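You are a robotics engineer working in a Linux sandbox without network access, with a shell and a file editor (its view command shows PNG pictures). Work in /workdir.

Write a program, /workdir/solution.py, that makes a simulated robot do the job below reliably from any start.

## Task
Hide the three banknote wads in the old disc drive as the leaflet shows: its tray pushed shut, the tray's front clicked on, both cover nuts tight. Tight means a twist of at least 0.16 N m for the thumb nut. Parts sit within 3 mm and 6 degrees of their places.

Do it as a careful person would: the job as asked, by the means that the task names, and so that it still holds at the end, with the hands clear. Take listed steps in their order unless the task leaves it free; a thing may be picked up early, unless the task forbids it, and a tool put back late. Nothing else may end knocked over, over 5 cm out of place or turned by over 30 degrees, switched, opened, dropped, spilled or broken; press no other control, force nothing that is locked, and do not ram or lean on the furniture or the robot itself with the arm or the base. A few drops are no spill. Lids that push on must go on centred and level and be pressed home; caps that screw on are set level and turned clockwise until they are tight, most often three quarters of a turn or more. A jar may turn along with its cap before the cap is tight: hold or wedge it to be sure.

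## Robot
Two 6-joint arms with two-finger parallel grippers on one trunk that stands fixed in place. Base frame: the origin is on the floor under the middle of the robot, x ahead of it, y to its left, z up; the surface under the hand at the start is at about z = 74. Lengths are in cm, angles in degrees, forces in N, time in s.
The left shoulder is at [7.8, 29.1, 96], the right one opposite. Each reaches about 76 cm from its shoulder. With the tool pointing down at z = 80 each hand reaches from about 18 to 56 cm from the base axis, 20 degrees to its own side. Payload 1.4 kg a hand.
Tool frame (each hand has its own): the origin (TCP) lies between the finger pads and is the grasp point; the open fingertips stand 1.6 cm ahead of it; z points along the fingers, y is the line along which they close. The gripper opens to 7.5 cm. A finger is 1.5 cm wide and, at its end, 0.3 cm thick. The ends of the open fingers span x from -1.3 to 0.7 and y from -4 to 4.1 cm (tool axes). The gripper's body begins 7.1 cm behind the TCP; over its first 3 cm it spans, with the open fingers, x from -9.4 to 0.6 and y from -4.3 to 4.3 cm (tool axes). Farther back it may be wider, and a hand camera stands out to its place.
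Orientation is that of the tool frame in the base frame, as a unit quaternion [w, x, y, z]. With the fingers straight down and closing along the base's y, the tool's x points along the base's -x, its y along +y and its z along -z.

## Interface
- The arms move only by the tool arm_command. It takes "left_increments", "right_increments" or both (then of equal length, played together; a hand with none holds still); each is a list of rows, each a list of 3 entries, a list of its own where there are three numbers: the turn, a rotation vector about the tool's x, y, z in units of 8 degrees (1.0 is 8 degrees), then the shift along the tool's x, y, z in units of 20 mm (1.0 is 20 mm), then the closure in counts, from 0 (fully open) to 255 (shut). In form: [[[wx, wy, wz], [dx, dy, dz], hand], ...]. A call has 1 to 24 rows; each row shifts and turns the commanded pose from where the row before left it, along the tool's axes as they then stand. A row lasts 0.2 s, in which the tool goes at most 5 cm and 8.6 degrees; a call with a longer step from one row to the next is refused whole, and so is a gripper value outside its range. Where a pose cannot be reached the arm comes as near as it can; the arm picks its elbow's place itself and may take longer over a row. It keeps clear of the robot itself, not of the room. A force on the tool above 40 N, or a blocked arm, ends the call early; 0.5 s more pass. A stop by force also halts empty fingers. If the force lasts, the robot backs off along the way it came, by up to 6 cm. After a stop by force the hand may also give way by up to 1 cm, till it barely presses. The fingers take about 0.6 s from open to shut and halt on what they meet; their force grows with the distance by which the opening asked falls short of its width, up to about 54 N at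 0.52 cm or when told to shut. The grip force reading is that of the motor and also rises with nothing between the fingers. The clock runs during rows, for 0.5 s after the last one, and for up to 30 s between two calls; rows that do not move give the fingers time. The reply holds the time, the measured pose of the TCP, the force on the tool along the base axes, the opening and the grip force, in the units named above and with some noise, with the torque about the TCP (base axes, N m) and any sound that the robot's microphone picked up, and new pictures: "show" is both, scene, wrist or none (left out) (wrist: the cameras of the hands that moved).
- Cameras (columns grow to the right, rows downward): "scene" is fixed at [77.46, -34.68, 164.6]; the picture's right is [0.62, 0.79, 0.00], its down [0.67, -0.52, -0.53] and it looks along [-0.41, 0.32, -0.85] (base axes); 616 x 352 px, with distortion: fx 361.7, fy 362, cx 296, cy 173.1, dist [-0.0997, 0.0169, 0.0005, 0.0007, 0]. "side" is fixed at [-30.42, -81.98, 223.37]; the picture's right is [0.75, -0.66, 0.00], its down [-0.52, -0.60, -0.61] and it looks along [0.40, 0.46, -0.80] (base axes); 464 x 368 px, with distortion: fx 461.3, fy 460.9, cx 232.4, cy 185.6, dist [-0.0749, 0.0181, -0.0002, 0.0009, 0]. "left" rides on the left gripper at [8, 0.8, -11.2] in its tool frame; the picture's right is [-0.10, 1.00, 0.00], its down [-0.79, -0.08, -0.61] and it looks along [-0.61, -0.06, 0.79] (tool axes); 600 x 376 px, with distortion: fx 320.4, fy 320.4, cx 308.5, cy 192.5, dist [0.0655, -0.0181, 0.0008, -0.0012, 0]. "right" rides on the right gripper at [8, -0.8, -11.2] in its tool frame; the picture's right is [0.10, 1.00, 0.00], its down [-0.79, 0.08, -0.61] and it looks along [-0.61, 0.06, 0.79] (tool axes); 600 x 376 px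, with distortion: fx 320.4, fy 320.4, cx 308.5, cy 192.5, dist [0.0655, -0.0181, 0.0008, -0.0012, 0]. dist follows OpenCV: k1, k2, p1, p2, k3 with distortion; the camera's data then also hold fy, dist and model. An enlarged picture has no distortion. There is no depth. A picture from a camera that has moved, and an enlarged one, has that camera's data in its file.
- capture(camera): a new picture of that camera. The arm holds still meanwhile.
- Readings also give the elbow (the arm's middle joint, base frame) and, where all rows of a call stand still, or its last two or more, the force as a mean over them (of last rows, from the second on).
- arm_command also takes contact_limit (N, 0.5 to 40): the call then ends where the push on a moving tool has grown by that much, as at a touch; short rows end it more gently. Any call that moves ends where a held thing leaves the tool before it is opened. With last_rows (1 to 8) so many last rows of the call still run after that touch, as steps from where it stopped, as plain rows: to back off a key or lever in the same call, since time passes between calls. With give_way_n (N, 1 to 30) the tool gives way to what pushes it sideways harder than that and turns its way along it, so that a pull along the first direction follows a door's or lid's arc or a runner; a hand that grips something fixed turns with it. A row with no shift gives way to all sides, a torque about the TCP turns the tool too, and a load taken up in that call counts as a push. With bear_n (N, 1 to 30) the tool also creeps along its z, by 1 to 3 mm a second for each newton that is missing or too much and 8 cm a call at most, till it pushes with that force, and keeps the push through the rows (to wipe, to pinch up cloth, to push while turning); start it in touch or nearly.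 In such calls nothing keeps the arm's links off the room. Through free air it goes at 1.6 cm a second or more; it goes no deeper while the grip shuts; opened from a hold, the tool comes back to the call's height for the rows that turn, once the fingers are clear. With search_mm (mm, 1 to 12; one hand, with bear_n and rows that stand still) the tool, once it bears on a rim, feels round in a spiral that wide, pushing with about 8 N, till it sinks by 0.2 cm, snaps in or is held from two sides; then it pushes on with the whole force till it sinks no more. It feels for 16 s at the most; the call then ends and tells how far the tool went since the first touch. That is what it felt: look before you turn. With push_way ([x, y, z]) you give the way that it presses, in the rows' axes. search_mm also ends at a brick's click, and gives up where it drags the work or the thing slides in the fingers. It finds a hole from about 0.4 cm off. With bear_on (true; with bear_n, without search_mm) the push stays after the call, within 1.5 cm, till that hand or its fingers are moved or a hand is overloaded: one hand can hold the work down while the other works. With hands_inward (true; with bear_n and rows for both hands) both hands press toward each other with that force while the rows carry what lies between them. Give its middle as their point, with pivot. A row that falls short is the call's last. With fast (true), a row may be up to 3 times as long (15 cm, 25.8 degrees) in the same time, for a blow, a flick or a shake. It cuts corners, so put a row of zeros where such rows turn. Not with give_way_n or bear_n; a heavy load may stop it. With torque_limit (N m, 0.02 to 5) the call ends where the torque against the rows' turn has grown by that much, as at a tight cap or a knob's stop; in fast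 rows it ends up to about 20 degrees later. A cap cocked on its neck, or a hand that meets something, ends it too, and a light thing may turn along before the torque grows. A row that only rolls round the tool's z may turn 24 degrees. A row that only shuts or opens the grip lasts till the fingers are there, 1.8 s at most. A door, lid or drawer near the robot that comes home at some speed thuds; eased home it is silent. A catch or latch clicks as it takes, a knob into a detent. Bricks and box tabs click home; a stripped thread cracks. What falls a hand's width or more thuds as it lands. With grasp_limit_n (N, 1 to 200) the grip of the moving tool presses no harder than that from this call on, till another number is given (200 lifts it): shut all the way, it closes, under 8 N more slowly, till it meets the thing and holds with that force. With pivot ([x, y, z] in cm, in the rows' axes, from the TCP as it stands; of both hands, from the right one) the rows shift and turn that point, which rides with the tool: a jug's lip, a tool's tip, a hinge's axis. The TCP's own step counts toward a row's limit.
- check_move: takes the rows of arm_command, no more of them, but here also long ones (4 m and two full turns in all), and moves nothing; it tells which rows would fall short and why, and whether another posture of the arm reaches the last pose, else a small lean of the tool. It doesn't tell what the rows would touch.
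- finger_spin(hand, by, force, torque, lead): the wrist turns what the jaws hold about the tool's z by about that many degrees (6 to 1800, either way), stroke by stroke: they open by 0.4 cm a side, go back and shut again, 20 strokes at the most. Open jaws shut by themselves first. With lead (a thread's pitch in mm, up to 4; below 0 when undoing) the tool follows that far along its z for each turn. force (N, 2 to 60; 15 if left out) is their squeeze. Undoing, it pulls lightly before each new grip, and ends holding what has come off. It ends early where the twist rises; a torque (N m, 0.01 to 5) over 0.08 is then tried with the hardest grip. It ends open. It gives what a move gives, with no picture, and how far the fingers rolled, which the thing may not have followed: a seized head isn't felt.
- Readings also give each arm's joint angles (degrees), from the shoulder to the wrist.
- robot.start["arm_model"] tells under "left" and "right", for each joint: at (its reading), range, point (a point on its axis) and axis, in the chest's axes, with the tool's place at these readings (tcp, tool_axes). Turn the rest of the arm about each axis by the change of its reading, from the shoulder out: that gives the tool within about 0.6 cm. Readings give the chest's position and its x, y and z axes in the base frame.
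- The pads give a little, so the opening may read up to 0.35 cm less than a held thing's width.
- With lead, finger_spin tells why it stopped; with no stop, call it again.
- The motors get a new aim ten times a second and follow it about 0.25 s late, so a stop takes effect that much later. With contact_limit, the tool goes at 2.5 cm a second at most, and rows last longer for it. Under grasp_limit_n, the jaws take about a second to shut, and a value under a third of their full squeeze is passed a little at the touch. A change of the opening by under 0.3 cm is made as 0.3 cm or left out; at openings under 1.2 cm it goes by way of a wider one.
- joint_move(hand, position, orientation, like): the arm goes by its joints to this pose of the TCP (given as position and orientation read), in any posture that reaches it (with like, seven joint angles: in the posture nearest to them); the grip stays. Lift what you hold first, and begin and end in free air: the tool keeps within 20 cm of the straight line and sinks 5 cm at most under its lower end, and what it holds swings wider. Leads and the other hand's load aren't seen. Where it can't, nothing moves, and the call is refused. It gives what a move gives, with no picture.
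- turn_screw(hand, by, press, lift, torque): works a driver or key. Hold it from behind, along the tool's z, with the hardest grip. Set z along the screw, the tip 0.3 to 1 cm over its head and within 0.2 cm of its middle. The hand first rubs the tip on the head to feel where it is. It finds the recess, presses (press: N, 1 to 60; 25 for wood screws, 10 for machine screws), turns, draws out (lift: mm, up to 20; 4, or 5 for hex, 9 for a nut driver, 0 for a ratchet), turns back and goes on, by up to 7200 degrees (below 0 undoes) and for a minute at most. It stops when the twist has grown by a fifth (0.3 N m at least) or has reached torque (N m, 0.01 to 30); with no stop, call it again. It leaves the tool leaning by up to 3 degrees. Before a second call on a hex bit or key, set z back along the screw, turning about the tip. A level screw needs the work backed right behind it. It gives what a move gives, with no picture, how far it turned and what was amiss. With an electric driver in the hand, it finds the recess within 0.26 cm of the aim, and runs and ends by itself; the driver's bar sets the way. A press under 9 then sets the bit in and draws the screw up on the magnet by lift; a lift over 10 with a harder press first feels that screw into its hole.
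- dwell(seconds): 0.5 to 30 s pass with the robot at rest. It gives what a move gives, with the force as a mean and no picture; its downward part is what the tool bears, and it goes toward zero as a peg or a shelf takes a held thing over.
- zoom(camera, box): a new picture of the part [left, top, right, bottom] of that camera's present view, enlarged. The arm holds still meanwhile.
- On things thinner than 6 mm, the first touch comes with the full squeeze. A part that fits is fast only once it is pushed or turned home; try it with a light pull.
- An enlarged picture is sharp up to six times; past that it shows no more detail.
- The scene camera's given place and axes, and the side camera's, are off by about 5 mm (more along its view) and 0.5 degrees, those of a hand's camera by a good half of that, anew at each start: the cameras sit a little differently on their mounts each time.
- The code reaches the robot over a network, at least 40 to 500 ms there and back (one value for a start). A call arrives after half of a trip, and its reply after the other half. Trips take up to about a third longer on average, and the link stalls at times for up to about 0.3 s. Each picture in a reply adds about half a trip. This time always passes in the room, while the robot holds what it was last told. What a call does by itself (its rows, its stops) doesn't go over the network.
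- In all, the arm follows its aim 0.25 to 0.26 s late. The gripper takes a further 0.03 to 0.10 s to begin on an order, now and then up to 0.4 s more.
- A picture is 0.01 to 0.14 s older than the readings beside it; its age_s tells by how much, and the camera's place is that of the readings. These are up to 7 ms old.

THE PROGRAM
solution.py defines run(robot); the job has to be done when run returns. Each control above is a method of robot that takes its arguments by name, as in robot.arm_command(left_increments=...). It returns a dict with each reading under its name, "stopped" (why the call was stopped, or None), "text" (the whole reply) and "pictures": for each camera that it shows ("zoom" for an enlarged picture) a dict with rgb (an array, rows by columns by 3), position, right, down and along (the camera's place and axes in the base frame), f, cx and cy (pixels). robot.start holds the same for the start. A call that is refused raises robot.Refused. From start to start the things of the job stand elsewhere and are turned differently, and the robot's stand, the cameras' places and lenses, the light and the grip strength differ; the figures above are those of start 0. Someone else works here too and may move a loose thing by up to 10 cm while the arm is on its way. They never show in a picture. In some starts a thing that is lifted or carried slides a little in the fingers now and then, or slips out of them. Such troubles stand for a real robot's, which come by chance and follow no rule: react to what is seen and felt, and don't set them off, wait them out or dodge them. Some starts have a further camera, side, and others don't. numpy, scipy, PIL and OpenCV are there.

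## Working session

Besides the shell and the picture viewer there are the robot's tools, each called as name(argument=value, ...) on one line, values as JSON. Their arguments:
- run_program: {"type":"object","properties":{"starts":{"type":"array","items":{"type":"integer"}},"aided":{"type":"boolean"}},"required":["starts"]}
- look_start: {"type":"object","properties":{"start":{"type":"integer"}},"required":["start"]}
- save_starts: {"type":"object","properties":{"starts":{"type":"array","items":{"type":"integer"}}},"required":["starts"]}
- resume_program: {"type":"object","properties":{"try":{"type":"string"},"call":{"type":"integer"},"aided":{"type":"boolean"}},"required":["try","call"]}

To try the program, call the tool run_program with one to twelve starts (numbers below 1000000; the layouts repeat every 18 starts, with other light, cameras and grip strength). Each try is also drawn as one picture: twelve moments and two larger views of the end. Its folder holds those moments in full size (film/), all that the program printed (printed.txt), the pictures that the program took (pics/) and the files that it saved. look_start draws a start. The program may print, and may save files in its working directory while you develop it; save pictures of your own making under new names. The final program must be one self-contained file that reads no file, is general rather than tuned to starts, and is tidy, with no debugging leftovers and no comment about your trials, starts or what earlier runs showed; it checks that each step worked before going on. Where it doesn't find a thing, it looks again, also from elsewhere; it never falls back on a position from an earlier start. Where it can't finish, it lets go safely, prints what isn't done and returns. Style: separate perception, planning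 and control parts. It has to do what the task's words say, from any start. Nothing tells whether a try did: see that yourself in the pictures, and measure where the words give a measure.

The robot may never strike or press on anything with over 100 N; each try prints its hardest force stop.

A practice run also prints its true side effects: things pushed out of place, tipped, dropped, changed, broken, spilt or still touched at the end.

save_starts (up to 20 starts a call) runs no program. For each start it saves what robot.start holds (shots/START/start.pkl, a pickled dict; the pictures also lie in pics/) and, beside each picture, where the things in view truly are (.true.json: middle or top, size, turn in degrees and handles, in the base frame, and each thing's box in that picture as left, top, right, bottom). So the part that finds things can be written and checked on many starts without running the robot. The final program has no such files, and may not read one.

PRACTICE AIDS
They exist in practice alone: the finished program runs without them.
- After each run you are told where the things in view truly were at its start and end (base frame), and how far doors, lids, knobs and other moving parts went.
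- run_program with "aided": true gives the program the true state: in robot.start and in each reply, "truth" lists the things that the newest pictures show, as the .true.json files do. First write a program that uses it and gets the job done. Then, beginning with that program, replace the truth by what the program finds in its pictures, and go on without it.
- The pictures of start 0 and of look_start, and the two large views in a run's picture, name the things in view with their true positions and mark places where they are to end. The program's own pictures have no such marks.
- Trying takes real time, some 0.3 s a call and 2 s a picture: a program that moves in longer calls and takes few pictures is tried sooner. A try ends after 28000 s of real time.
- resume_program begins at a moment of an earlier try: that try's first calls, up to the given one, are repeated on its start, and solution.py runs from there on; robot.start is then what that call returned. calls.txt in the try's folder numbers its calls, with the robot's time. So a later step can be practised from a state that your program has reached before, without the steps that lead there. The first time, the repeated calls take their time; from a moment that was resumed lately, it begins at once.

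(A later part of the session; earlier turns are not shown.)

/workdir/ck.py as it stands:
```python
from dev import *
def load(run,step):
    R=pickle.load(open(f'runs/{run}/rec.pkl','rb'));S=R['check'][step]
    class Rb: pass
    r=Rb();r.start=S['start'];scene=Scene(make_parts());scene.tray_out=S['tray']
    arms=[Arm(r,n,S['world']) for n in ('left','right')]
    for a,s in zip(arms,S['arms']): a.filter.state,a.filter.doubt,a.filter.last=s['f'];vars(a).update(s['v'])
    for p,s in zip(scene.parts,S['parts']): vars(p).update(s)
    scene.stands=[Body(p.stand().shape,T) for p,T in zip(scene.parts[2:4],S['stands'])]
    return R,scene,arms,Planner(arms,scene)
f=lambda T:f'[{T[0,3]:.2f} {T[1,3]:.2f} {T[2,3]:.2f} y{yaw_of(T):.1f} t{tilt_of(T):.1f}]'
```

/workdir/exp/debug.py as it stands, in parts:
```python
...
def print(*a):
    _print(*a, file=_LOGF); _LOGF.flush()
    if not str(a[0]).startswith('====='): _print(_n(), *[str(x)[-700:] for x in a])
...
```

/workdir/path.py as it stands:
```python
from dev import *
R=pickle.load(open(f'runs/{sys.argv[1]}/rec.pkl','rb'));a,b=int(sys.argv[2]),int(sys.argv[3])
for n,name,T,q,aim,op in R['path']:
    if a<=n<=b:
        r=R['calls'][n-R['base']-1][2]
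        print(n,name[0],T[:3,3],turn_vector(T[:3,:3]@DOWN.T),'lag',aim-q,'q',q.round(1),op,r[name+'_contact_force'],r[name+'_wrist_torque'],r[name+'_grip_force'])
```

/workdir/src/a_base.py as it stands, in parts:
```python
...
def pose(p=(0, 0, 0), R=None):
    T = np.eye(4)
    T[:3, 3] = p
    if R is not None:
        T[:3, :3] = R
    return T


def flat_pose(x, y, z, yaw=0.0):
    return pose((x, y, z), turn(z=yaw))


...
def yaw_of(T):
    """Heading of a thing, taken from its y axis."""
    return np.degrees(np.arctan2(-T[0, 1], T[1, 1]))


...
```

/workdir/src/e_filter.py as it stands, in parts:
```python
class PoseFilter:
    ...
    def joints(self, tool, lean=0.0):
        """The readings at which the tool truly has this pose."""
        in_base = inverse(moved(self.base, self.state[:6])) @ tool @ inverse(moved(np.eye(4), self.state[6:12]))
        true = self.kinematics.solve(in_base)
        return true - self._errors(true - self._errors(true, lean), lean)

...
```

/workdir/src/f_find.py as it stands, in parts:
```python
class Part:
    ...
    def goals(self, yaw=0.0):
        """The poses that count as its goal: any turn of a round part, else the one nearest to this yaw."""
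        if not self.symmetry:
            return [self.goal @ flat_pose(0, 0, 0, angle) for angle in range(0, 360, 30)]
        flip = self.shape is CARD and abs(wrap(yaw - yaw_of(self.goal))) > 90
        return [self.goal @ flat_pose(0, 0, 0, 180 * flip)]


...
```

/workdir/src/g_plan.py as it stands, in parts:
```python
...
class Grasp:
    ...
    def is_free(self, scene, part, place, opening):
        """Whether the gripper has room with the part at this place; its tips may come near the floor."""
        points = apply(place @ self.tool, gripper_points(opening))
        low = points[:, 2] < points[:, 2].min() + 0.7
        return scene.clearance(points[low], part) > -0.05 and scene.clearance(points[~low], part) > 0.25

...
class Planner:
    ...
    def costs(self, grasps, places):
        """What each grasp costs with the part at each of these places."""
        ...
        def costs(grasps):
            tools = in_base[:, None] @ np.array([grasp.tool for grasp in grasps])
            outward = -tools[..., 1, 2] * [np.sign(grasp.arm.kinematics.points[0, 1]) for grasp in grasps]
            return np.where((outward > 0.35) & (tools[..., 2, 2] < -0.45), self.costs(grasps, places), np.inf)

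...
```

View /workdir/runs/034_start5/pics/000_scene.png

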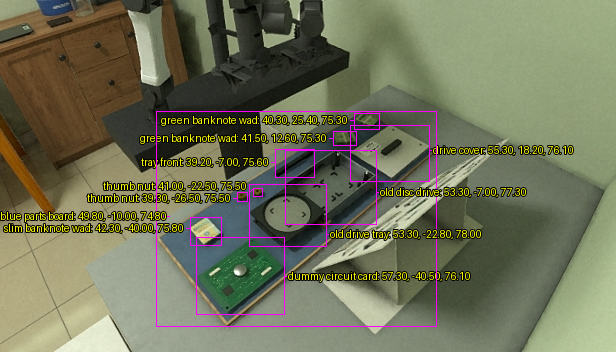

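View /workdir/runs/034_start5/pics/000_side.png

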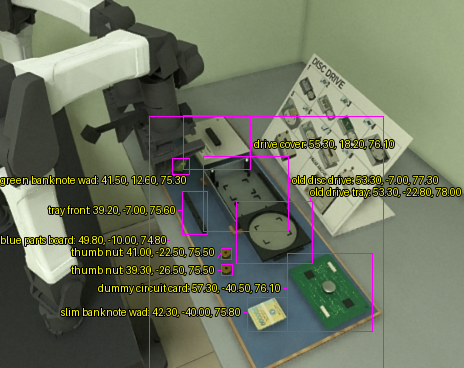

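```bash
cd /workdir && cat > t_stop2.py <<'EOF'
from ck import *
for run in sys.argv[1:]:
    R,S,arms,P=load(run,7);cover=S.parts[5];print(run,f(cover.pose),R['check'][7]['world'][:2,3],arms[0].kinematics.limits.T.round())
    holds=[(flat_pose(0, y, 1.6, yaw), 1.82) for y in (0, -2.6, 2.6) for yaw in (90, 270)]
    grasps=P.grasps(holds,np.arange(-45,46,5));goals=cover.goals()
    g=lambda G:f'{G.arm.name[0]}{G.pitch:+d} y{G.frame[1,3]} h{yaw_of(G.frame):.0f}'
    cg=P.costs(grasps,goals)[0];cs=P.costs(grasps,[cover.pose])[0]
    tot=cg+cs/2
    for k in np.argsort(tot)[:8]:
        G=grasps[k]
        print('   ',g(G),round(tot[k],1),G.arm.filter.joints(cover.pose@G.tool).round(),G.arm.filter.joints(goals[0]@G.tool).round(),G.is_free(S,cover,cover.pose,G.wide),G.is_free(S,cover,goals[0],G.loose))
    for k,G in enumerate(grasps):
        if G.arm is arms[0] and G.frame[1,3]>0 and abs(G.pitch)>=25 and G.pitch*yaw_of(G.frame)<0: print('      ',g(G),G.arm.filter.joints(cover.pose@G.tool).round(),G.arm.filter.joints(goals[0]@G.tool).round(),G.is_free(S,cover,cover.pose,G.wide),G.is_free(S,cover,goals[0],G.loose))
EOF
OMP_NUM_THREADS=1 python3 t_stop2.py 033_start59 033_start71 033_start63 033_start62 033_start65
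```

```text
033_start59 [1.99 25.18 -0.01 y0.1 t0.2] [52.75 -6.91] [[-148.  -88.    2.  -88.    2. -118.]
 [ 173.  118.  175.   88.  178.  118.]]
    l+45 y0.0 h-90 4.9 [  3.  61.  61.  54.  46. -84.] [ 31.  67.  45.  41.  53. -49.] True True
    l+40 y2.6 h-90 5.4 [  2.  61.  60.  57.  51. -86.] [ 29.  66.  44.  47.  57. -52.] True True
    l+45 y2.6 h-90 5.4 [  0.  62.  60.  58.  46. -89.] [ 28.  63.  52.  39.  52. -52.] True True
    l-45 y0.0 h90 inf [-4. 71. 56. 56. 46. 86.] [ 25.  65.  63.  29.  50. 124.] True True
    l-25 y0.0 h90 inf [ 1. 64. 61. 55. 66. 92.] [ 29.  71.  40.  57.  69. 123.] True True
    l-20 y0.0 h90 inf [ 2. 63. 60. 56. 71. 94.] [ 30.  76.  27.  66.  73. 123.] True True
    l-35 y0.0 h90 inf [-2. 67. 59. 55. 56. 89.] [ 26.  66.  54.  42.  60. 123.] True True
    l-40 y0.0 h90 inf [-3. 69. 58. 55. 51. 87.] [ 25.  66.  59.  36.  55. 123.] True True
       l-45 y2.6 h90 [-7. 73. 52. 61. 46. 81.] [ 22.  63.  66.  29.  49. 121.] True True
       l-40 y2.6 h90 [-6. 70. 55. 60. 51. 83.] [ 23.  63.  63.  35.  54. 120.] True True
       l-35 y2.6 h90 [-5. 68. 57. 58. 56. 85.] [ 24.  64.  59.  41.  59. 120.] True True
       l-30 y2.6 h90 [-4. 66. 58. 58. 61. 87.] [ 25.  65.  54.  47.  64. 120.] True True
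       l-25 y2.6 h90 [-2. 64. 59. 57. 66. 89.] [ 26.  66.  49.  53.  68. 120.] True True
       l+25 y2.6 h-90 [  7.  60.  59.  58.  66. -81.] [ 34.  80.  13.  72.  70. -53.] True True
       l+30 y2.6 h-90 [  5.  60.  60.  57.  61. -83.] [ 32.  80.  13.  69.  66. -53.] True True
       l+35 y2.6 h-90 [  4.  60.  60.  57.  56. -84.] [ 31.  71.  33.  56.  61. -53.] True True
       l+40 y2.6 h-90 [  2.  61.  60.  57.  51. -86.] [ 29.  66.  44.  47.  57. -52.] True True
       l+45 y2.6 h-90 [  0.  62.  60.  58.  46. -89.] [ 28.  63.  52.  39.  52. -52.] True True
033_start71 [1.93 25.18 -0.01 y0.2 t0.3] [53.29 -6.98] [[-148.  -88.    2.  -88.    2. -118.]
 [ 173.  118.  175.   88.  178.  118.]]
    l+45 y2.6 h-90 6.3 [ -0.  66.  53.  64.  45. -93.] [ 27.  67.  44.  46.  51. -56.] True True
    l-30 y2.6 h90 6.7 [-4. 70. 51. 65. 60. 84.] [ 24.  69.  45.  55.  63. 116.] True True
    l-35 y2.6 h90 6.9 [-5. 72. 49. 66. 55. 82.] [ 23.  68.  51.  49.  58. 116.] True True
    l-45 y0.0 h90 inf [-4. 75. 49. 63. 45. 82.] [ 24.  69.  55.  37.  50. 120.] True True
    l-25 y0.0 h90 inf [ 0. 68. 53. 63. 65. 89.] [ 28.  78.  25.  67.  68. 119.] True True
    l-40 y0.0 h90 inf [-3. 73. 51. 63. 50. 84.] [ 25.  70.  50.  43.  54. 119.] True True
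    l-35 y0.0 h90 inf [-2. 71. 52. 62. 55. 86.] [ 26.  71.  44.  50.  59. 119.] True True
    l-30 y0.0 h90 inf [-1. 69. 53. 62. 60. 87.] [ 27.  73.  37.  58.  63. 118.] True True
       l-45 y2.6 h90 [-7. 77. 44. 69. 45. 78.] [ 21.  67.  59.  37.  49. 117.] True True
       l-40 y2.6 h90 [-6. 74. 47. 67. 50. 80.] [ 22.  67.  55.  43.  53. 116.] True True
       l-35 y2.6 h90 [-5. 72. 49. 66. 55. 82.] [ 23.  68.  51.  49.  58. 116.] True True
       l-30 y2.6 h90 [-4. 70. 51. 65. 60. 84.] [ 24.  69.  45.  55.  63. 116.] True True
       l-25 y2.6 h90 [-3. 68. 52. 65. 65. 86.] [ 25.  72.  38.  62.  67. 116.] True True
       l+25 y2.6 h-90 [  7.  64.  52.  64.  65. -85.] [ 33.  81.  10.  76.  69. -57.] True True
       l+30 y2.6 h-90 [  5.  64.  53.  64.  60. -87.] [ 31.  81.  10.  74.  65. -57.] True True
       l+35 y2.6 h-90 [  3.  64.  53.  63.  55. -89.] [ 30.  82.  10.  70.  60. -57.] True True
       l+40 y2.6 h-90 [  1.  65.  53.  64.  50. -90.] [ 29.  71.  34.  55.  56. -57.] True True
       l+45 y2.6 h-90 [ -0.  66.  53.  64.  45. -93.] [ 27.  67.  44.  46.  51. -56.] True True
033_start63 [2.02 25.20 0.01 y0.3 t0.3] [48.24 -1.49] [[-148.  -88.    2.  -88.    2. -118.]
 [ 173.  118.  175.   88.  178.  118.]]
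    l+40 y0.0 h-90 3.7 [ -3.  54.  76.  56.  48. -89.] [ 27.  53.  70.  39.  53. -52.] True True
    l+45 y0.0 h-90 4.0 [ -5.  55.  75.  57.  43. -92.] [ 26.  52.  75.  33.  48. -52.] True True
    l+35 y0.0 h-90 4.4 [ -1.  52.  76.  55.  53. -87.] [ 29.  55.  64.  45.  57. -52.] True True
    l+40 y2.6 h-90 4.6 [ -6.  55.  74.  60.  48. -93.] [ 25.  51.  74.  39.  52. -55.] True True
    l+35 y2.6 h-90 4.6 [ -4.  53.  75.  58.  53. -91.] [ 26.  53.  69.  44.  57. -55.] True True
    l+45 y2.6 h-90 5.1 [ -8.  56.  72.  62.  43. -96.] [ 23.  50.  78.  34.  47. -55.] True True
    l+45 y-2.6 h-90 5.3 [ -1.  54.  77.  53.  43. -87.] [ 29.  54.  70.  33.  49. -48.] True True
    l+40 y-2.6 h-90 5.5 [  1.  53.  77.  53.  48. -85.] [ 30.  56.  65.  40.  54. -49.] True True
       l-45 y2.6 h90 [-15.  69.  62.  66.  44.  74.] [ 16.  54.  86.  27.  44. 117.] True True
       l-40 y2.6 h90 [-14.  66.  66.  63.  49.  77.] [ 17.  53.  84.  32.  49. 117.] True True
       l-35 y2.6 h90 [-13.  63.  68.  61.  53.  79.] [ 18.  53.  82.  36.  54. 117.] True True
       l-30 y2.6 h90 [-12.  61.  70.  59.  58.  81.] [ 19.  53.  79.  41.  59. 117.] True True
       l-25 y2.6 h90 [-10.  58.  72.  58.  63.  84.] [ 21.  53.  76.  45.  64. 117.] True True
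       l+25 y2.6 h-90 [ -0.  52.  76.  56.  63. -86.] [ 29.  57.  58.  55.  66. -54.] True True
       l+30 y2.6 h-90 [ -2.  52.  76.  57.  58. -88.] [ 28.  55.  64.  50.  61. -55.] True True
       l+35 y2.6 h-90 [ -4.  53.  75.  58.  53. -91.] [ 26.  53.  69.  44.  57. -55.] True True
       l+40 y2.6 h-90 [ -6.  55.  74.  60.  48. -93.] [ 25.  51.  74.  39.  52. -55.] True True
       l+45 y2.6 h-90 [ -8.  56.  72.  62.  43. -96.] [ 23.  50.  78.  34.  47. -55.] True True
033_start62 [1.98 25.21 -0.01 y0.1 t0.3] [47.32 -7.56] [[-148.  -88.    2.  -88.    2. -118.]
 [ 173.  118.  175.   88.  178.  118.]]
    l+35 y0.0 h-90 2.6 [  7.  50.  81.  46.  56. -80.] [ 35.  60.  54.  45.  63. -47.] True True
    l+40 y0.0 h-90 3.1 [  5.  50.  81.  46.  51. -82.] [ 34.  57.  62.  37.  58. -47.] True True
    l+30 y2.6 h-90 3.1 [  6.  49.  80.  49.  61. -82.] [ 34.  60.  54.  50.  66. -50.] True True
    l+35 y2.6 h-90 3.5 [  4.  50.  80.  49.  56. -84.] [ 33.  56.  62.  42.  62. -50.] True True
    l+45 y0.0 h-90 3.9 [  3.  51.  81.  46.  46. -84.] [ 33.  55.  68.  30.  54. -46.] True True
    l+40 y2.6 h-90 4.2 [  2.  51.  80.  49.  51. -86.] [ 32.  54.  68.  36.  57. -49.] True True
    l+40 y-2.6 h-90 4.5 [  8.  50.  81.  43.  51. -77.] [ 36.  61.  54.  39.  59. -44.] True True
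    l+45 y2.6 h-90 5.0 [  0.  52.  80.  50.  46. -88.] [ 30.  52.  74.  29.  53. -49.] True True
       l-45 y2.6 h90 [-8. 63. 74. 52. 46. 81.] [ 24.  55.  85.  20.  50. 124.] True True
       l-40 y2.6 h90 [-7. 61. 76. 51. 51. 83.] [ 25.  54.  82.  26.  54. 123.] True True
       l-35 y2.6 h90 [-6. 58. 78. 50. 56. 85.] [ 26.  54.  79.  32.  59. 122.] True True
       l-30 y2.6 h90 [-4. 56. 79. 49. 60. 87.] [ 27.  54.  75.  37.  64. 122.] True True
       l-25 y2.6 h90 [-3. 54. 80. 49. 65. 89.] [ 28.  55.  71.  43.  68. 123.] True True
       l+25 y2.6 h-90 [  8.  49.  79.  49.  66. -80.] [ 36.  64.  45.  57.  70. -50.] True True
       l+30 y2.6 h-90 [  6.  49.  80.  49.  61. -82.] [ 34.  60.  54.  50.  66. -50.] True True
       l+35 y2.6 h-90 [  4.  50.  80.  49.  56. -84.] [ 33.  56.  62.  42.  62. -50.] True True
       l+40 y2.6 h-90 [  2.  51.  80.  49.  51. -86.] [ 32.  54.  68.  36.  57. -49.] True True
       l+45 y2.6 h-90 [  0.  52.  80.  50.  46. -88.] [ 30.  52.  74.  29.  53. -49.] True True
033_start65 [1.99 25.17 -0.02 y-0.2 t0.1] [42.87 -9.83] [[-148.  -88.    2.  -88.    2. -118.]
 [ 173.  118.  175.   88.  178.  118.]]
    l+30 y0.0 h-90 1.8 [ 13.  40.  97.  36.  58. -77.] [ 42.  57.  59.  44.  66. -46.] True True
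    l+25 y0.0 h-90 1.9 [ 15.  41.  95.  38.  63. -76.] [ 43.  62.  49.  53.  70. -46.] True True
    l+35 y0.0 h-90 2.4 [ 11.  40.  98.  35.  53. -79.] [ 41.  54.  67.  36.  62. -46.] True True
    l+25 y2.6 h-90 2.4 [ 12.  40.  97.  39.  63. -80.] [ 41.  56.  60.  48.  69. -49.] True True
    l+20 y2.6 h-90 2.5 [ 14.  41.  95.  41.  68. -78.] [ 42.  61.  50.  56.  73. -48.] True True
    l+30 y2.6 h-90 2.9 [  9.  40.  98.  38.  58. -81.] [ 40.  53.  67.  41.  65. -49.] True True
    l+40 y0.0 h-90 3.1 [  9.  41.  99.  33.  48. -81.] [ 39.  51.  74.  28.  58. -45.] True True
    l+35 y2.6 h-90 3.5 [  7.  40.  99.  37.  53. -83.] [ 38.  50.  74.  33.  61. -48.] True True
       l-45 y2.6 h90 [-6. 53. 96. 38. 42. 80.] [ 29.  49.  97.   9.  49. 126.] True True
       l-40 y2.6 h90 [-5. 51. 97. 37. 47. 82.] [ 30.  48.  95.  16.  53. 125.] True True
       l-35 y2.6 h90 [-3. 48. 98. 37. 52. 84.] [ 31.  48.  91.  22.  58. 124.] True True
       l-30 y2.6 h90 [-2. 46. 98. 38. 57. 86.] [ 32.  48.  87.  29.  62. 124.] True True
       l-25 y2.6 h90 [ 0. 45. 98. 38. 62. 88.] [ 33.  49.  83.  35.  67. 124.] True True
       l+25 y2.6 h-90 [ 12.  40.  97.  39.  63. -80.] [ 41.  56.  60.  48.  69. -49.] True True
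       l+30 y2.6 h-90 [  9.  40.  98.  38.  58. -81.] [ 40.  53.  67.  41.  65. -49.] True True
       l+35 y2.6 h-90 [  7.  40.  99.  37.  53. -83.] [ 38.  50.  74.  33.  61. -48.] True True
       l+40 y2.6 h-90 [  5.  41.  99.  37.  48. -85.] [ 37.  48.  80.  26.  57. -48.] True True
       l+45 y2.6 h-90 [  3.  42. 100.  36.  42. -87.] [ 36.  46.  86.  19.  53. -47.] True True
```

```bash
cd /workdir && for r in 71 63; do awk '/===== 7/{f=1} /===== 8/{f=0} f' runs/033_start$r/log.txt | cut -c1-200 | head -90; done
```

```text
===== 7 cover on call 373 cpu 110
 373  seat cover
 373    fetch cover
 373      transfer cover -> (<left p-5 h90 w1.82> [-7.00 23.00 0.00 y-0.0 t0.0] False) (0) 
 373      pick cover <left p-5 h90 w1.82>
 377        look left 0.88 [ 0.25  0.22 -0.06  0.03 -0.39  0.61] cover:0.89/109[1.92 25.14 0.02 y0.1 t0.3]
 379        look left 0.78 [-0.    0.04  0.09 -0.17 -0.04  0.04] cover:0.83/105[1.97 25.11 -0.01 y0.1 t0.3]
 382        settle [1.98 25.19 4.96 y90.1 t175.2] 0.15 -> None (2) [ 0.05  0.01 -0.    0.19  0.08  0.13]
 384        look left 0.84 [-0.   -0.02  0.05 -0.07 -0.05 -0.01] cover:0.86/87[2.00 25.13 -0.02 y0.1 t0.3]
 385        settle [2.01 25.21 3.14 y90.1 t175.2] 0.09 2.00 -> None (1) [ 0.05 -0.05  0.01 -0.24 -0.15  0.27]
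 386        shut 50 -> None (1) (1.94, 55.3)
 388        look left 0.86 [-0.02 -0.   -0.01  0.01  0.02 -0.04] cover*:0.89/72[1.64 25.25 1.31 y0.3 t1.5]
 388      pick  -> True (15) 
 388      set_down cover [-7.00 23.00 0.00 y-0.0 t0.0]
 390        look left 0.82 [ 0.   -0.03  0.06 -0.02 -0.05 -0.08] cover*:0.89/72[-7.38 23.28 1.37 y0.1 t0.9]
 393        settle [-7.00 23.22 3.96 y90.1 t175.2] 0.15 12.63 3 -> None (3) [ 0.11 -0.01  0.1  -0.19 -0.03  0.1 ]
 400        lower [-7.00 23.22 3.01 y90.1 t175.2] 0 0.50 -> 0.17 (7) [ 0.01  0.01 -0.17 -0.27 -0.29 -0.11]
 400        release cover
 404        look left 0.89 [-0.02  0.02  0.01  0.03  0.06  0.02] cover:0.91/98[-6.97 23.02 0.03 y0.1 t0.3]
 404      transfer cover -> (<right p35 h90 w1.82> [0.00 0.12 3.00 y-0.0 t0.0] True) (0) 
 404      pick cover <right p35 h90 w1.82>
 408        look right 0.77 [ 0.06 -0.12 -0.02 -0.3  -0.17 -0.11] cover:0.91/111[-6.95 23.02 0.04 y0.0 t0.3]
 410        look right 0.83 [-0.05 -0.04 -0.05 -0.15  0.05  0.03] cover:0.93/81[-6.93 23.06 0.04 y-0.0 t0.4]
 411        settle [-6.91 19.82 5.05 y90.0 t144.8] 0.15 -> None (0) [-0.09  0.03 -0.24  0.28  0.13 -0.16]
 413        look right 0.83 [-0.01  0.06  0.    0.01 -0.06  0.04] cover:0.89/98[-6.93 22.99 0.04 y-0.1 t0.4]
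 419        settle [-6.91 19.75 3.25 y89.9 t144.8] 0.09 2.00 -> None (6) [-0.06  0.02  0.14 -0.04  0.08  0.09]
 420        shut 50 -> None (1) (1.94, 54.7)
 422        look right 0.62 [-0.   -0.04 -0.03 -0.03  0.04 -0.01] cover*:0.86/62[-7.74 22.08 0.79 y0.1 t3.1]
 422      pick  -> True (18) 
 422    fetch  -> [0.00 0.12 3.00 y-0.0 t0.0] (49) 
 422    insert cover [0.00 0.12 3.00 y-0.0 t0.0] 0.17
 422      line_up cover [0.00 0.12 3.00 y-0.0 t0.0] [[-6.   0.   3.2] [ 0.   0.   3. ] [ 0.   0.   1.5]]
 424        look right 0.41 [ 0.06 -0.04  0.01 -0.03 -0.07 -0.12] cover*:0.89/57[-6.52 -0.44 6.25 y-0.4 t2.0]
 426        settle [-6.02 -3.19 9.25 y89.8 t145.0] 0.15 12.63 3 -> None (2) [ 0.1   0.06  0.05  0.63 -0.09 -0.08]
 427        look right FAILED 0.39 [ 0.  0.  0.  0. -0. -0.] cover*:0.90/53[-6.03 -0.09 6.14 y-0.0 t0.6]
Starting over: the drive is not seen where it should be
 427  regroup 
 429    look right 0.47 [-0.02 -0.   -0.01 -0.01  0.06 -0.  ] wad:0.13/5 cover*:0.83/55[-6.42 -0.21 7.40 y0.1 t1.5]
===== 7 cover on call 429 cpu 113
 429  seat cover
 429    fetch cover
 429    fetch  -> [0.00 0.12 3.00 y-0.0 t0.0] (0) 
 429    insert cover [0.00 0.12 3.00 y-0.0 t0.0] 0.17
 429      line_up cover [0.00 0.12 3.00 y-0.0 t0.0] [[-6.   0.   3.2] [ 0.   0.   3. ] [ 0.   0.   1.5]]
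 431        look right 0.46 [-0.04  0.02 -0.02 -0.03  0.09  0.06] wad:0.08/1 cover*:0.88/54[-6.24 -0.07 7.02 y-0.1 t0.6]
 433        settle [-6.02 -3.18 9.25 y89.8 t145.0] 0.15 12.63 3 -> None (2) [-0.06  0.05  0.05  0.24 -0.06 -0.07]
 434        look right FAILED 0.38 [ 0.  0.  0. -0.  0.  0.] cover*:0.87/55[-5.92 0.12 6.14 y0.0 t0.1]
Starting over: the drive is not seen where it should be
 434  regroup 
 436    look right 0.47 [ 0.02 -0.    0.   -0.02 -0.05  0.01] wad:0.36/3 cover*:0.76/53[-6.15 0.11 7.69 y0.2 t0.7]
===== 7 cover on call 436 cpu 114
 436  seat cover
 436    fetch cover
 436    fetch  -> [0.00 0.12 3.00 y-0.0 t0.0] (0) 
 436    insert cover [0.00 0.12 3.00 y-0.0 t0.0] 0.17
 436      line_up cover [0.00 0.12 3.00 y-0.0 t0.0] [[-6.   0.   3.2] [ 0.   0.   3. ] [ 0.   0.   1.5]]
 438        look right 0.44 [-0.02 -0.03 -0.03 -0.08  0.06 -0.  ] wad:0.32/5 cover*:0.79/54[-6.04 0.04 7.11 y-0.2 t0.2]
 439        settle [-6.02 -3.18 9.25 y89.8 t145.0] 0.15 12.63 3 -> None (1) [-0.04 -0.09 -0.05  0.27 -0.16 -0.12]
 440        look right FAILED 0.37 [ 0.  0.  0. -0.  0.  0.] cover*:0.88/55[-5.80 0.22 6.19 y-0.0 t0.3]
Starting over: the drive is not seen where it should be
 440  regroup 
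 442    look right 0.43 [ 0.02  0.01  0.01  0.02 -0.03  0.01] wad:0.33/3 cover*:0.80/30[-5.85 -0.09 7.81 y-0.3 t0.9]
===== 7 cover on call 442 cpu 116
 442  seat cover
 442    fetch cover
 442    fetch  -> [0.00 0.12 3.00 y-0.0 t0.0] (0) 
 442    insert cover [0.00 0.12 3.00 y-0.0 t0.0] 0.17
 442      line_up cover [0.00 0.12 3.00 y-0.0 t0.0] [[-6.   0.   3.2] [ 0.   0.   3. ] [ 0.   0.   1.5]]
 444        look right 0.46 [-0.03 -0.01 -0.02 -0.03  0.07  0.01] wad:0.34/2 cover*:0.75/49[-5.94 0.34 7.18 y0.1 t0.7]
 445        settle [-6.02 -3.15 9.22 y89.9 t145.0] 0.15 12.63 3 -> None (1) [-0.06  0.01 -0.27 -0.03 -0.15 -0.05]
 446        look right 0.40 [-0.01 -0.03 -0.02 -0.06  0.03 -0.03] wad:0.57/3 cover*:0.87/54[-5.94 0.08 6.45 y-0.1 t0.3]
 448        settle [-0.02 -3.16 9.03 y89.8 t145.0] 0.15 12.63 3 -> None (2) [ 0.05 -0.04 -0.03  0.29 -0.17 -0.02]
 449        look right 0.60 [ 0.01 -0.05 -0.03 -0.04  0.02 -0.01] cover*:0.88/53[-0.07 0.22 5.90 y0.1 t0.4]
 450        settle [-0.01 -3.18 7.55 y90.0 t144.9] 0.15 12.63 3 -> None (1) [-0.05  0.06 -0.26 -0.06  0.21  0.01]
 451        look right 0.64 [-0.02  0.02  0.03  0.11  0.06  0.04] cover*:0.91/52[0.00 0.08 4.84 y-0.0 t0.2]
 464      lower [-0.01 -3.17 5.94 y90.0 t144.9] 12.63 -> 0.03 (13) [-0.08  0.07 -0.03 -0.2  -0.39  0.04]
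 464    insert  -> True (22) 
 464    release cover
 468    look right 0.84 [ 0.04  0.03  0.09  0.07 -0.15  0.06] cover:0.92/110[0.07 0.33 3.00 y0.1 t0.0]
===== 7 cover on call 385 cpu 103
 385  seat cover
 385    fetch cover
 385      transfer cover -> (<left p25 h-90 w1.82> [0.00 0.12 3.00 y-0.0 t0.0] True) (0) 
 385      pick cover <left p25 h-90 w1.82>
 388        look left 0.64 [-0.01  0.03  0.05  0.02 -0.15 -0.4 ] card:0.20/8 wad:0.41/33 front:0.64/30 cover:0.92/102[1.98 25.21 -0.00 y0.1 t0.2]
 390        look left 0.65 [ 0.03  0.1   0.03  0.08 -0.13  0.05] card:0.19/1 wad:0.70/10 cover:0.94/90[1.97 25.17 -0.01 y-0.0 t0.1]
 394        settle [1.97 25.63 5.05 y-90.0 t155.1] 0.15 -> None (3) [-0.02  0.01  0.02  0.03 -0.97 -0.01]
 396        look left 0.75 [-0.    0.01  0.03 -0.03 -0.01  0.02] cover:0.89/108[1.98 25.16 -0.01 y-0.0 t0.1]
 399        settle [1.99 25.62 3.25 y-90.0 t155.1] 0.09 2.00 -> None (3) [-0.07  0.05 -0.11 -0.02 -0.36  0.17]
 400        shut 50 -> None (1) (1.94, 54.9)
 402        look left 0.50 [ 0.03  0.   -0.01  0.01 -0.09 -0.03] card:0.44/2 wad:0.71/6 cover*:0.90/66[1.75 25.22 2.00 y-0.3 t1.0]
 402      pick  -> True (17) 
 402    fetch  -> [0.00 0.12 3.00 y-0.0 t0.0] (17) 
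 402    insert cover [0.00 0.12 3.00 y-0.0 t0.0] 0.17
 402      line_up cover [0.00 0.12 3.00 y-0.0 t0.0] [[-6.   0.   3.2] [ 0.   0.   3. ] [ 0.   0.   1.5]]
 404        look left 0.49 [ 0.01  0.05 -0.03  0.24 -0.08 -0.13] front:0.78/15 cover*:0.87/56[-6.32 0.60 6.31 y-0.4 t1.5]
 407        settle [-5.99 0.59 9.53 y-90.0 t155.0] 0.15 12.63 3 -> None (3) [ 0.   -0.22  0.19 -0.32 -0.24 -0.05]
 408        look left 0.47 [ 0.01  0.01 -0.01  0.1  -0.06 -0.06] front:0.80/13 cover*:0.87/59[-5.82 0.31 6.00 y0.1 t0.3]
 412        settle [0.01 0.59 9.32 y-90.0 t155.0] 0.15 12.63 3 -> None (4) [-0.13  0.15  0.02 -0.48 -0.83  0.3 ]
 413        look left 0.68 [ 0.06  0.13 -0.13  0.33 -0.07  0.12] cover*:0.90/65[0.11 0.18 6.03 y-0.3 t1.2] nut:0.70/12 nut:0.77/16
 416        settle [0.01 0.59 7.83 y-90.0 t155.0] 0.15 12.63 3 -> None (3) [-0.09  0.12 -0.31 -0.55 -0.81  0.34]
 417        look left 0.66 [-0.01  0.01  0.03  0.01  0.05  0.07] cover*:0.90/67[0.07 0.06 4.79 y-0.3 t1.0] nut:0.69/18 nut:0.73/16
Starting over: the hand does not get where it should be
 429  regroup 
 431    look left 0.65 [ 0.04  0.08 -0.12  0.22 -0.06 -0.1 ] cover*:0.90/64[1.20 -0.52 7.91 y0.0 t0.9] nut:0.79/11 nut:0.74/16
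===== 7 cover on call 431 cpu 106
 431  seat cover
 431    fetch cover
 431    fetch  -> [0.00 0.12 3.00 y-0.0 t0.0] (0) 
 431    insert cover [0.00 0.12 3.00 y-0.0 t0.0] 0.17
 431      line_up cover [0.00 0.12 3.00 y-0.0 t0.0] [[-6.   0.   3.2] [ 0.   0.   3. ] [ 0.   0.   1.5]]
 433        look left 0.55 [ 0.05  0.08 -0.02  0.16 -0.06  0.09] front:0.75/9 cover*:0.89/63[-5.94 0.14 7.03 y-0.4 t0.5]
 436        settle [-5.99 0.59 9.53 y-90.0 t155.0] 0.15 12.63 3 -> None (3) [-0.14  0.05 -0.23  0.43  0.71  0.11]
 437        look left 0.48 [ 0.01 -0.03  0.03 -0.06 -0.04 -0.03] front:0.74/11 cover*:0.89/63[-5.83 -0.01 6.50 y-0.1 t0.9]
 439        settle [0.01 0.59 9.33 y-90.0 t155.0] 0.15 12.63 3 -> None (2) [-0.04 -0.01 -0.08 -0.12 -0.03 -0.01]
 440        look left 0.67 [-0.07  0.06 -0.05  0.17  0.18  0.08] cover*:0.89/66[0.03 0.06 6.43 y0.0 t0.2] nut:0.77/11 nut:0.74/16
 443        settle [0.01 0.59 7.83 y-90.0 t155.0] 0.15 12.63 3 -> None (3) [ 0.08  0.08  0.08 -0.33 -0.63  0.15]
 444        look left 0.66 [ 0.04  0.01  0.02 -0.01 -0.07  0.06] cover*:0.90/67[0.05 0.00 4.48 y-0.0 t0.6] nut:0.70/19 nut:0.70/16
 454        settle [0.01 0.59 7.83 y-89.9 t155.0] 0.06 12.63 -> None (10) [-0.14  0.23 -0.17 -0.23 -0.61  0.15]
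 455        look left 0.66 [-0.02  0.02 -0.01  0.05  0.03  0.01] cover*:0.90/67[0.12 -0.04 4.67 y-0.2 t0.7] nut:0.69/19 nut:0.73/16
Starting over: the hand does not get where it should be
 467  regroup 
 469    look left 0.65 [ 0.09  0.07 -0.08  0.18 -0.16  0.  ] cover*:0.89/64[0.89 -0.55 8.17 y0.0 t0.8] nut:0.74/9 nut:0.71/14
===== 7 cover on call 469 cpu 108
 469  seat cover
 469    fetch cover
 469    fetch  -> [0.00 0.12 3.00 y-0.0 t0.0] (0) 
 469    insert cover [0.00 0.12 3.00 y-0.0 t0.0] 0.17
 469      line_up cover [0.00 0.12 3.00 y-0.0 t0.0] [[-6.   0.   3.2] [ 0.   0.   3. ] [ 0.   0.   1.5]]
 471        look left 0.53 [ 0.04  0.03  0.01  0.04 -0.05  0.05] front:0.76/11 cover*:0.87/63[-6.16 0.06 7.13 y-0.4 t0.4]
 474        settle [-5.99 0.59 9.53 y-89.9 t155.0] 0.15 12.63 3 -> None (3) [-0.21 -0.11 -0.14  0.12  0.69 -0.11]
 475        look left 0.45 [-0.06 -0.06  0.   -0.05  0.04 -0.11] front:0.68/11 cover*:0.87/62[-5.86 0.10 6.38 y0.0 t0.7]
 476        settle [0.01 0.59 9.33 y-89.9 t155.0] 0.15 12.63 3 -> None (1) [-0.11  0.09 -0.25 -0.01 -0.09 -0.07]
 477        look left 0.68 [-0.05  0.01 -0.01  0.05  0.09 -0.01] cover*:0.89/65[0.12 -0.01 6.37 y-0.0 t0.2] nut:0.76/11 nut:0.77/16
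 480        settle [0.01 0.59 7.83 y-89.9 t155.0] 0.15 12.63 3 -> None (3) [ 0.09  0.08 -0.2  -0.26 -0.43  0.17]
 481        look left 0.66 [-0.01 -0.    0.03 -0.02  0.03  0.05] cover*:0.91/67[-0.03 -0.09 4.64 y-0.2 t0.2] nut:0.67/19 nut:0.74/16
 491        settle [0.01 0.59 7.83 y-89.9 t155.0] 0.06 12.63 -> None (10) [-0.07  0.31 -0.12 -0.45 -0.89  0.26]
 492        look left 0.66 [ 0.01  0.02 -0.01  0.05 -0.02  0.02] cover*:0.91/67[0.01 -0.01 4.60 y-0.3 t1.3] nut:0.69/19 nut:0.72/16
 502        settle [0.01 0.59 7.83 y-89.8 t155.0] 0.06 12.63 -> None (10) [-0.16  0.15 -0.23 -0.6  -1.05  0.13]
 503        look left 0.66 [-0.    0.01 -0.02  0.05 -0.01 -0.01] cover*:0.91/67[0.03 0.03 4.77 y-0.2 t1.3] nut:0.70/18 nut:0.73/16
Starting over: the hand does not get where it should be
 515  regroup 
 517    look left 0.67 [ 0.08  0.03 -0.04  0.09 -0.16 -0.02] cover*:0.90/64[1.16 -0.57 7.87 y0.0 t1.0] nut:0.79/12 nut:0.79/16
===== 7 cover on call 517 cpu 111
 517  seat cover
 517    fetch cover
 517      place_aside cover -> [-5.00 25.00 0.00 y90.0 t0.0] (0) 
 517      set_down cover [-5.00 25.00 0.00 y90.0 t0.0]
 520        look left 0.57 [-0.06 -0.13 -0.03 -0.19  0.1  -0.23] card:0.34/20 cover*:0.91/79[-5.46 24.77 2.11 y90.0 t0.8]
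 522        settle [-5.45 25.01 4.13 y0.1 t155.3] 0.15 12.63 3 -> None (2) [-0.02  0.1  -0.09  0.36  0.49  0.12]
 536        lower [-5.45 25.01 3.18 y0.1 t155.3] 0 0.50 -> 0.09 (14) [ 0.03  0.21 -0.09  0.35  0.14  0.43]
 536        release cover
 540        look left 0.68 [ 0.09  0.06  0.04  0.15 -0.13  0.08] card:0.51/24 cover:0.91/98[-4.86 24.95 -0.01 y89.7 t0.2]
 540      transfer cover -> (<left p35 h-90 w1.82> [0.00 0.12 3.00 y-0.0 t0.0] True) (0) 
 540      pick cover <left p35 h-90 w1.82>
 543        look left 0.68 [-0.03 -0.01 -0.04 -0.03  0.08  0.01] card:0.51/23 cover:0.94/92[-4.93 24.98 -0.01 y89.8 t0.2]
 545        look left 0.69 [-0.02 -0.11 -0.   -0.1   0.04 -0.19] card:0.48/7 cover:0.94/107[-4.94 25.01 -0.02 y89.8 t0.2]
 548        settle [-5.58 25.00 5.00 y-0.2 t144.9] 0.15 -> None (2) [-0.03  0.08 -0.15  0.17  0.22  0.06]
 550        look left 0.74 [ 0.01 -0.03  0.03 -0.08 -0.02 -0.06] card:0.33/1 cover:0.93/106[-4.95 24.99 -0.02 y89.8 t0.2]
 552        settle [-5.59 24.99 3.20 y-0.2 t144.9] 0.09 2.00 -> None (2) [ 0.02  0.04 -0.12  0.06  0.11  0.06]
 553        shut 50 -> None (1) (1.9, 55.3)
 555        look left 0.57 [ 0.03  0.02  0.03  0.01 -0.08  0.06] card:0.41/6 cover*:0.88/75[-5.68 25.08 1.97 y89.8 t1.3]
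 555      pick  -> True (15) 
 555    fetch  -> [0.00 0.12 3.00 y-0.0 t0.0] (38) 
 555    insert cover [0.00 0.12 3.00 y-0.0 t0.0] 0.17
 555      line_up cover [0.00 0.12 3.00 y-0.0 t0.0] [[-6.   0.   3.2] [ 0.   0.   3. ] [ 0.   0.   1.5]]
 557        look left 0.42 [ 0.05  0.03  0.01  0.03 -0.08  0.1 ] front:0.75/9 cover*:0.89/63[-5.95 0.66 6.56 y0.0 t1.5]
 560        settle [-6.01 0.77 9.52 y-90.1 t144.8] 0.15 12.63 3 -> None (3) [-0.08 -0.11  0.12 -0.5  -0.07 -0.1 ]
 561        look left FAILED 0.38 [0. 0. 0. 0. 0. 0.] cover*:0.85/65[-5.91 0.25 6.05 y0.1 t0.5]
```

```bash
cd /workdir && python3 path.py 033_start63 408 429 | cut -c1-200; python3 path.py 033_start63 444 467 | cut -c1-200
```

```text
408 l [-5.83  0.75  9.33] [-19.68 -19.43 -88.25] lag [ 0.57 -1.7   1.41 -1.36 -0.46  0.33] q [ 35.5  45.6  73.   50.1  67.2 -47.4] 1.94 [-1.9, 1.9, -1.6] [0.03, 0.0, 0.0] 55.2
409 l [0.26 0.82 9.26] [-19.68 -18.76 -87.99] lag [ 0.32 -1.67  3.65 -2.73 -1.08 -0.24] q [ 31.5  62.4  41.8  66.4  66.4 -51.3] 1.94 [-3.6, 1.4, -2.4] [0.02, -0.02, -0.01] 54.8
410 l [0.02 0.6  9.57] [-20.09 -18.54 -88.31] lag [ 0.8  -2.61  3.67 -2.89 -0.83 -0.09] q [ 31.8  62.6  40.8  67.5  66.1 -51.5] 1.94 [-5.6, 3.3, -2.0] [0.0, -0.03, 0.01] 55.2
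411 l [0.27 0.61 9.07] [-19.87 -18.26 -88.17] lag [ 0.69 -1.88  4.22 -2.91 -0.35 -0.05] q [ 31.7  64.   39.2  67.9  66.3 -51.4] 1.94 [-6.8, 2.7, -2.4] [0.0, 0.02, 0.01] 55.2
412 l [0.14 0.44 9.3 ] [-20.19 -18.34 -88.58] lag [ 0.66 -3.07  3.35 -2.08 -0.77  0.06] q [ 31.9  63.9  38.8  68.4  66.  -51.7] 1.94 [1.1, -1.1, -1.5] [0.03, 0.01, 0.03] 54.8
413 l [0.11 0.46 9.49] [-20.08 -18.15 -88.59] lag [ 0.54 -2.79  3.79 -2.71 -0.74  0.12] q [ 31.9  64.1  38.1  69.1  66.2 -51.7] 1.94 [-2.5, 2.2, -2.9] [-0.02, 0.0, 0.03] 55.2
414 l [0.13 0.48 8.3 ] [-20.05 -18.25 -88.56] lag [ 0.76 -3.33  3.99 -2.92 -0.73  0.84] q [ 31.9  63.8  41.1  66.1  65.9 -51.7] 1.94 [2.5, -1.5, -2.5] [0.03, -0.01, -0.02] 55.2
415 l [0.17 0.6  7.8 ] [-19.83 -18.04 -88.11] lag [ 0.65 -1.26  2.56 -2.04 -0.27  0.37] q [ 31.8  64.   41.9  65.4  66.1 -51.3] 1.94 [-5.6, 3.7, -1.9] [-0.06, 0.01, -0.01] 55.4
416 l [0.1  0.47 8.14] [-20.07 -18.26 -88.57] lag [ 0.61 -2.82  3.07 -2.32 -0.8   0.06] q [ 31.9  63.7  41.7  65.7  65.9 -51.7] 1.94 [5.9, -2.8, -2.3] [0.02, 0.04, 0.01] 54.9
417 l [0.15 0.49 8.09] [-20.02 -18.3  -88.58] lag [ 0.61 -2.47  2.78 -2.13 -0.61  0.21] q [ 31.9  63.8  41.6  65.7  65.9 -51.7] 1.94 [-2.2, 1.5, -2.7] [-0.04, -0.01, 0.02] 54.9
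418 l [0.18 0.53 8.11] [-19.85 -18.36 -88.48] lag [ 0.61 -1.42  2.82 -2.25 -0.26  0.73] q [ 31.9  63.7  41.9  65.4  66.  -51.7] 1.94 [-0.8, 0.7, -1.3] [-0.02, 0.01, 0.01] 55.0
419 l [0.27 0.46 8.1 ] [-20.03 -18.62 -88.45] lag [ 0.69 -1.83  3.27 -2.28 -0.59  0.76] q [ 31.8  63.8  41.6  65.3  65.8 -51.7] 1.94 [4.1, -2.5, -2.2] [-0.01, 0.02, -0.02] 54.9
420 l [0.16 0.52 8.24] [-19.86 -18.07 -88.43] lag [ 0.7  -3.18  4.08 -3.07 -0.26  0.7 ] q [ 31.9  64.   40.8  66.3  66.  -51.6] 1.94 [1.8, -1.2, -2.1] [0.01, 0.03, 0.01] 56.0
421 l [0.19 0.56 8.18] [-20.07 -18.23 -88.24] lag [ 0.72 -1.1   2.79 -2.36 -0.7   0.55] q [ 31.8  63.9  41.3  65.9  65.9 -51.5] 1.94 [-5.4, 2.2, -2.4] [0.04, -0.03, -0.02] 54.9
422 l [0.22 0.43 8.09] [-19.77 -18.22 -88.5 ] lag [ 0.74 -1.8   3.66 -2.71 -0.4   0.45] q [ 32.   64.2  40.8  66.   66.1 -51.6] 1.94 [-4.8, 2.5, -2.7] [-0.01, -0.01, -0.02] 54.9
423 l [0.17 0.67 8.21] [-20.19 -17.83 -88.19] lag [ 0.71 -3.03  3.67 -3.1  -0.72  0.66] q [ 31.7  64.3  40.4  66.8  65.8 -51.6] 1.94 [4.1, -2.7, -2.4] [0.1, -0.01, -0.01] 55.0
424 l [0.2  0.42 8.12] [-19.85 -18.25 -88.49] lag [ 0.86 -2.09  2.83 -2.21 -0.19  0.69] q [ 32.   64.2  40.8  66.   66.  -51.6] 1.94 [-2.6, 2.1, -2.2] [-0.07, 0.01, 0.04] 54.7
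425 l [0.21 0.45 8.51] [-20.16 -18.35 -88.31] lag [ 0.59 -2.74  3.86 -2.99 -0.57  0.55] q [ 31.9  64.   40.2  66.7  65.8 -51.5] 1.94 [-2.9, 1.4, -2.8] [0.0, -0.01, 0.0] 54.7
426 l [0.21 0.39 8.25] [-19.95 -18.34 -88.48] lag [ 0.77 -2.45  3.5  -2.58  0.02  0.46] q [ 32.   64.2  40.6  66.2  65.9 -51.6] 1.94 [-4.3, 3.4, -3.6] [-0.06, 0.01, -0.03] 55.0
427 l [0.27 0.39 8.3 ] [-20.02 -18.48 -88.38] lag [ 0.6  -2.87  3.61 -2.61 -0.36  0.54] q [ 31.9  64.1  40.5  66.1  65.8 -51.5] 1.94 [-1.4, 0.9, -1.6] [-0.01, 0.01, 0.03] 54.7
428 l [0.29 0.4  8.31] [-19.98 -18.47 -88.38] lag [ 0.76 -3.03  3.83 -2.77 -0.08  0.44] q [ 31.9  64.2  40.4  66.2  65.8 -51.6] 1.94 [-0.8, 0.2, -2.5] [-0.04, 0.01, 0.0] 55.3
429 l [0.7  0.11 9.39] [-19.77 -19.79 -88.52] lag [ 0.52 -1.99  4.27 -3.06 -0.45  0.24] q [ 31.9  64.2  38.1  67.3  65.9 -51.5] 1.94 [-3.8, 2.4, -2.9] [0.0, 0.03, 0.01] 55.3
444 l [0.05 0.45 7.79] [-20.01 -18.73 -88.29] lag [ 0.68 -1.73  3.12 -2.64 -0.59  0.15] q [ 32.   62.7  44.4  63.2  65.9 -51.3] 1.94 [-3.2, 1.6, -3.0] [0.0, 0.0, 0.01] 54.7
445 l [0.19 0.59 7.91] [-19.74 -18.86 -88.35] lag [ 0.61 -2.58  2.64 -1.78 -0.23  0.17] q [ 31.9  62.6  44.3  63.4  66.  -51.5] 1.94 [1.3, -0.4, -2.6] [-0.04, 0.07, 0.01] 55.9
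446 l [0.01 0.51 7.72] [-20.09 -18.76 -88.17] lag [ 0.78 -2.26  1.91 -1.29 -0.66  0.43] q [ 31.9  62.5  45.1  62.9  65.8 -51.3] 1.94 [3.5, -1.8, -2.4] [0.04, 0.02, 0.01] 54.9
447 l [-0.03  0.68  7.8 ] [-19.86 -18.38 -88.37] lag [ 0.62 -2.71  2.44 -2.16 -0.01  0.18] q [ 31.9  62.4  44.9  63.4  66.  -51.6] 1.94 [1.1, -0.4, -2.3] [-0.01, 0.04, 0.04] 55.0
448 l [-0.01  0.57  7.81] [-20.   -18.53 -88.33] lag [ 0.67 -2.75  2.56 -2.61 -0.64  0.72] q [ 31.9  62.6  44.6  63.4  65.9 -51.5] 1.94 [0.6, -0.1, -2.8] [0.03, 0.0, -0.03] 54.6
449 l [0.15 0.58 7.91] [-19.66 -18.78 -88.33] lag [ 0.62 -2.68  2.58 -2.28 -0.31  0.49] q [ 31.9  62.6  44.4  63.4  66.1 -51.5] 1.94 [-2.5, 1.1, -3.5] [-0.05, 0.01, -0.02] 55.3
450 l [0.12 0.45 7.95] [-19.89 -18.83 -88.42] lag [ 0.64 -2.42  2.97 -2.12 -0.91  0.5 ] q [ 32.   62.7  44.   63.6  66.  -51.5] 1.94 [5.1, -1.8, -2.6] [0.01, 0.01, -0.01] 55.0
451 l [0.07 0.73 7.92] [-19.79 -18.26 -88.14] lag [ 0.68 -2.43  2.89 -2.29 -0.43  0.43] q [ 31.8  62.8  43.9  64.2  66.1 -51.4] 1.94 [-4.3, 2.4, -3.7] [0.0, 0.02, -0.03] 55.0
452 l [0.16 0.36 8.23] [-20.01 -18.93 -88.48] lag [ 0.78 -2.37  3.46 -2.82 -0.77  0.43] q [ 32.   62.9  43.1  64.3  65.9 -51.5] 1.94 [-3.2, 2.3, -2.3] [0.0, 0.0, -0.01] 54.9
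453 l [0.17 0.58 7.92] [-19.84 -18.39 -88.28] lag [ 0.65 -1.5   3.37 -2.47 -0.06  0.51] q [ 31.9  63.4  42.9  64.5  66.  -51.5] 1.94 [-7.1, 3.6, -2.1] [-0.06, -0.03, 0.03] 54.4
454 l [0.16 0.36 8.  ] [-20.1  -18.74 -88.34] lag [ 0.73 -2.83  2.82 -1.91 -0.64  0.41] q [ 32.   63.3  42.9  64.3  65.8 -51.4] 1.94 [-1.7, 0.9, -2.4] [-0.01, 0.02, -0.01] 55.2
455 l [0.18 0.4  8.01] [-20.08 -18.71 -88.34] lag [ 0.73 -2.49  2.68 -2.05 -0.53  0.44] q [ 31.9  63.4  42.7  64.4  65.8 -51.5] 1.94 [-1.0, 0.6, -2.4] [0.01, 0.01, 0.0] 54.9
456 l [0.25 0.52 8.08] [-19.81 -18.63 -88.26] lag [ 0.72 -2.92  3.2  -1.93 -0.02  0.34] q [ 31.9  63.4  42.5  64.7  65.9 -51.5] 1.94 [5.1, -2.7, -2.9] [0.04, 0.03, 0.01] 54.8
457 l [0.03 0.47 7.98] [-20.2  -18.22 -88.43] lag [ 0.8  -2.83  3.17 -2.33 -0.5   0.53] q [ 32.   63.5  42.4  65.   65.8 -51.6] 1.94 [-4.1, 2.0, -3.4] [0.0, -0.03, 0.03] 55.1
458 l [0.22 0.46 8.23] [-19.74 -18.33 -88.12] lag [ 0.59 -3.07  4.11 -3.11 -0.1   0.46] q [ 32.   63.9  41.2  65.6  66.1 -51.2] 1.94 [-2.8, 1.8, -3.3] [-0.02, 0.0, 0.02] 55.4
459 l [0.26 0.45 8.48] [-20.   -18.62 -88.28] lag [ 0.75 -2.22  3.45 -2.67 -0.78 -0.01] q [ 31.9  63.6  41.1  65.8  65.9 -51.5] 1.94 [2.7, -1.7, -1.0] [0.03, 0.03, 0.01] 55.3
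460 l [0.25 0.32 8.63] [-19.75 -18.6  -88.43] lag [ 0.77 -2.6   4.56 -3.42 -0.15  0.34] q [ 32.1  63.8  40.4  66.3  66.1 -51.4] 1.94 [-3.3, 2.2, -2.5] [0.0, 0.04, 0.03] 54.9
461 l [0.43 0.37 8.67] [-19.86 -19.13 -88.14] lag [ 0.64 -2.82  3.97 -2.61 -0.74  0.06] q [ 31.9  63.5  40.9  65.6  66.  -51.3] 1.94 [5.0, -3.8, -1.8] [0.02, 0.04, 0.06] 55.0
462 l [0.24 0.3  8.34] [-19.76 -18.86 -88.41] lag [ 0.82 -3.21  4.   -2.73 -0.3  -0.07] q [ 32.1  63.4  41.9  64.9  66.  -51.4] 1.94 [2.9, -1.3, -2.5] [0.03, 0.03, 0.0] 55.0
463 l [0.29 0.32 8.31] [-19.86 -18.88 -88.32] lag [ 0.45 -3.12  4.04 -2.73 -0.69 -0.02] q [ 32.   63.6  41.6  65.   66.  -51.3] 1.94 [-0.6, 0.1, -2.2] [0.0, -0.02, 0.02] 54.9
464 l [0.32 0.34 8.33] [-19.79 -18.86 -88.33] lag [ 0.59 -3.08  3.95 -2.64 -0.37 -0.07] q [ 32.   63.6  41.5  65.1  66.  -51.4] 1.94 [1.2, -0.3, -2.4] [0.03, 0.02, 0.01] 55.3
465 l [0.27 0.27 8.34] [-19.84 -18.87 -88.41] lag [ 0.52 -3.02  3.87 -2.62 -0.65 -0.07] q [ 32.1  63.6  41.5  65.1  66.  -51.4] 1.94 [1.4, -0.1, -1.7] [-0.02, 0.0, 0.05] 55.2
466 l [0.34 0.36 8.35] [-19.8  -18.86 -88.32] lag [ 0.49 -3.16  4.16 -2.83 -0.44 -0.04] q [ 31.9  63.7  41.3  65.2  66.  -51.4] 1.94 [-0.7, 0.1, -1.9] [-0.03, 0.0, 0.03] 55.3
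467 l [0.51 0.11 8.98] [-19.66 -19.67 -88.42] lag [ 0.53 -1.81  2.92 -2.32 -0.45  0.27] q [ 32.1  63.5  40.4  65.6  66.  -51.3] 1.94 [1.1, -0.8, -1.0] [-0.01, 0.06, 0.0] 55.5
```

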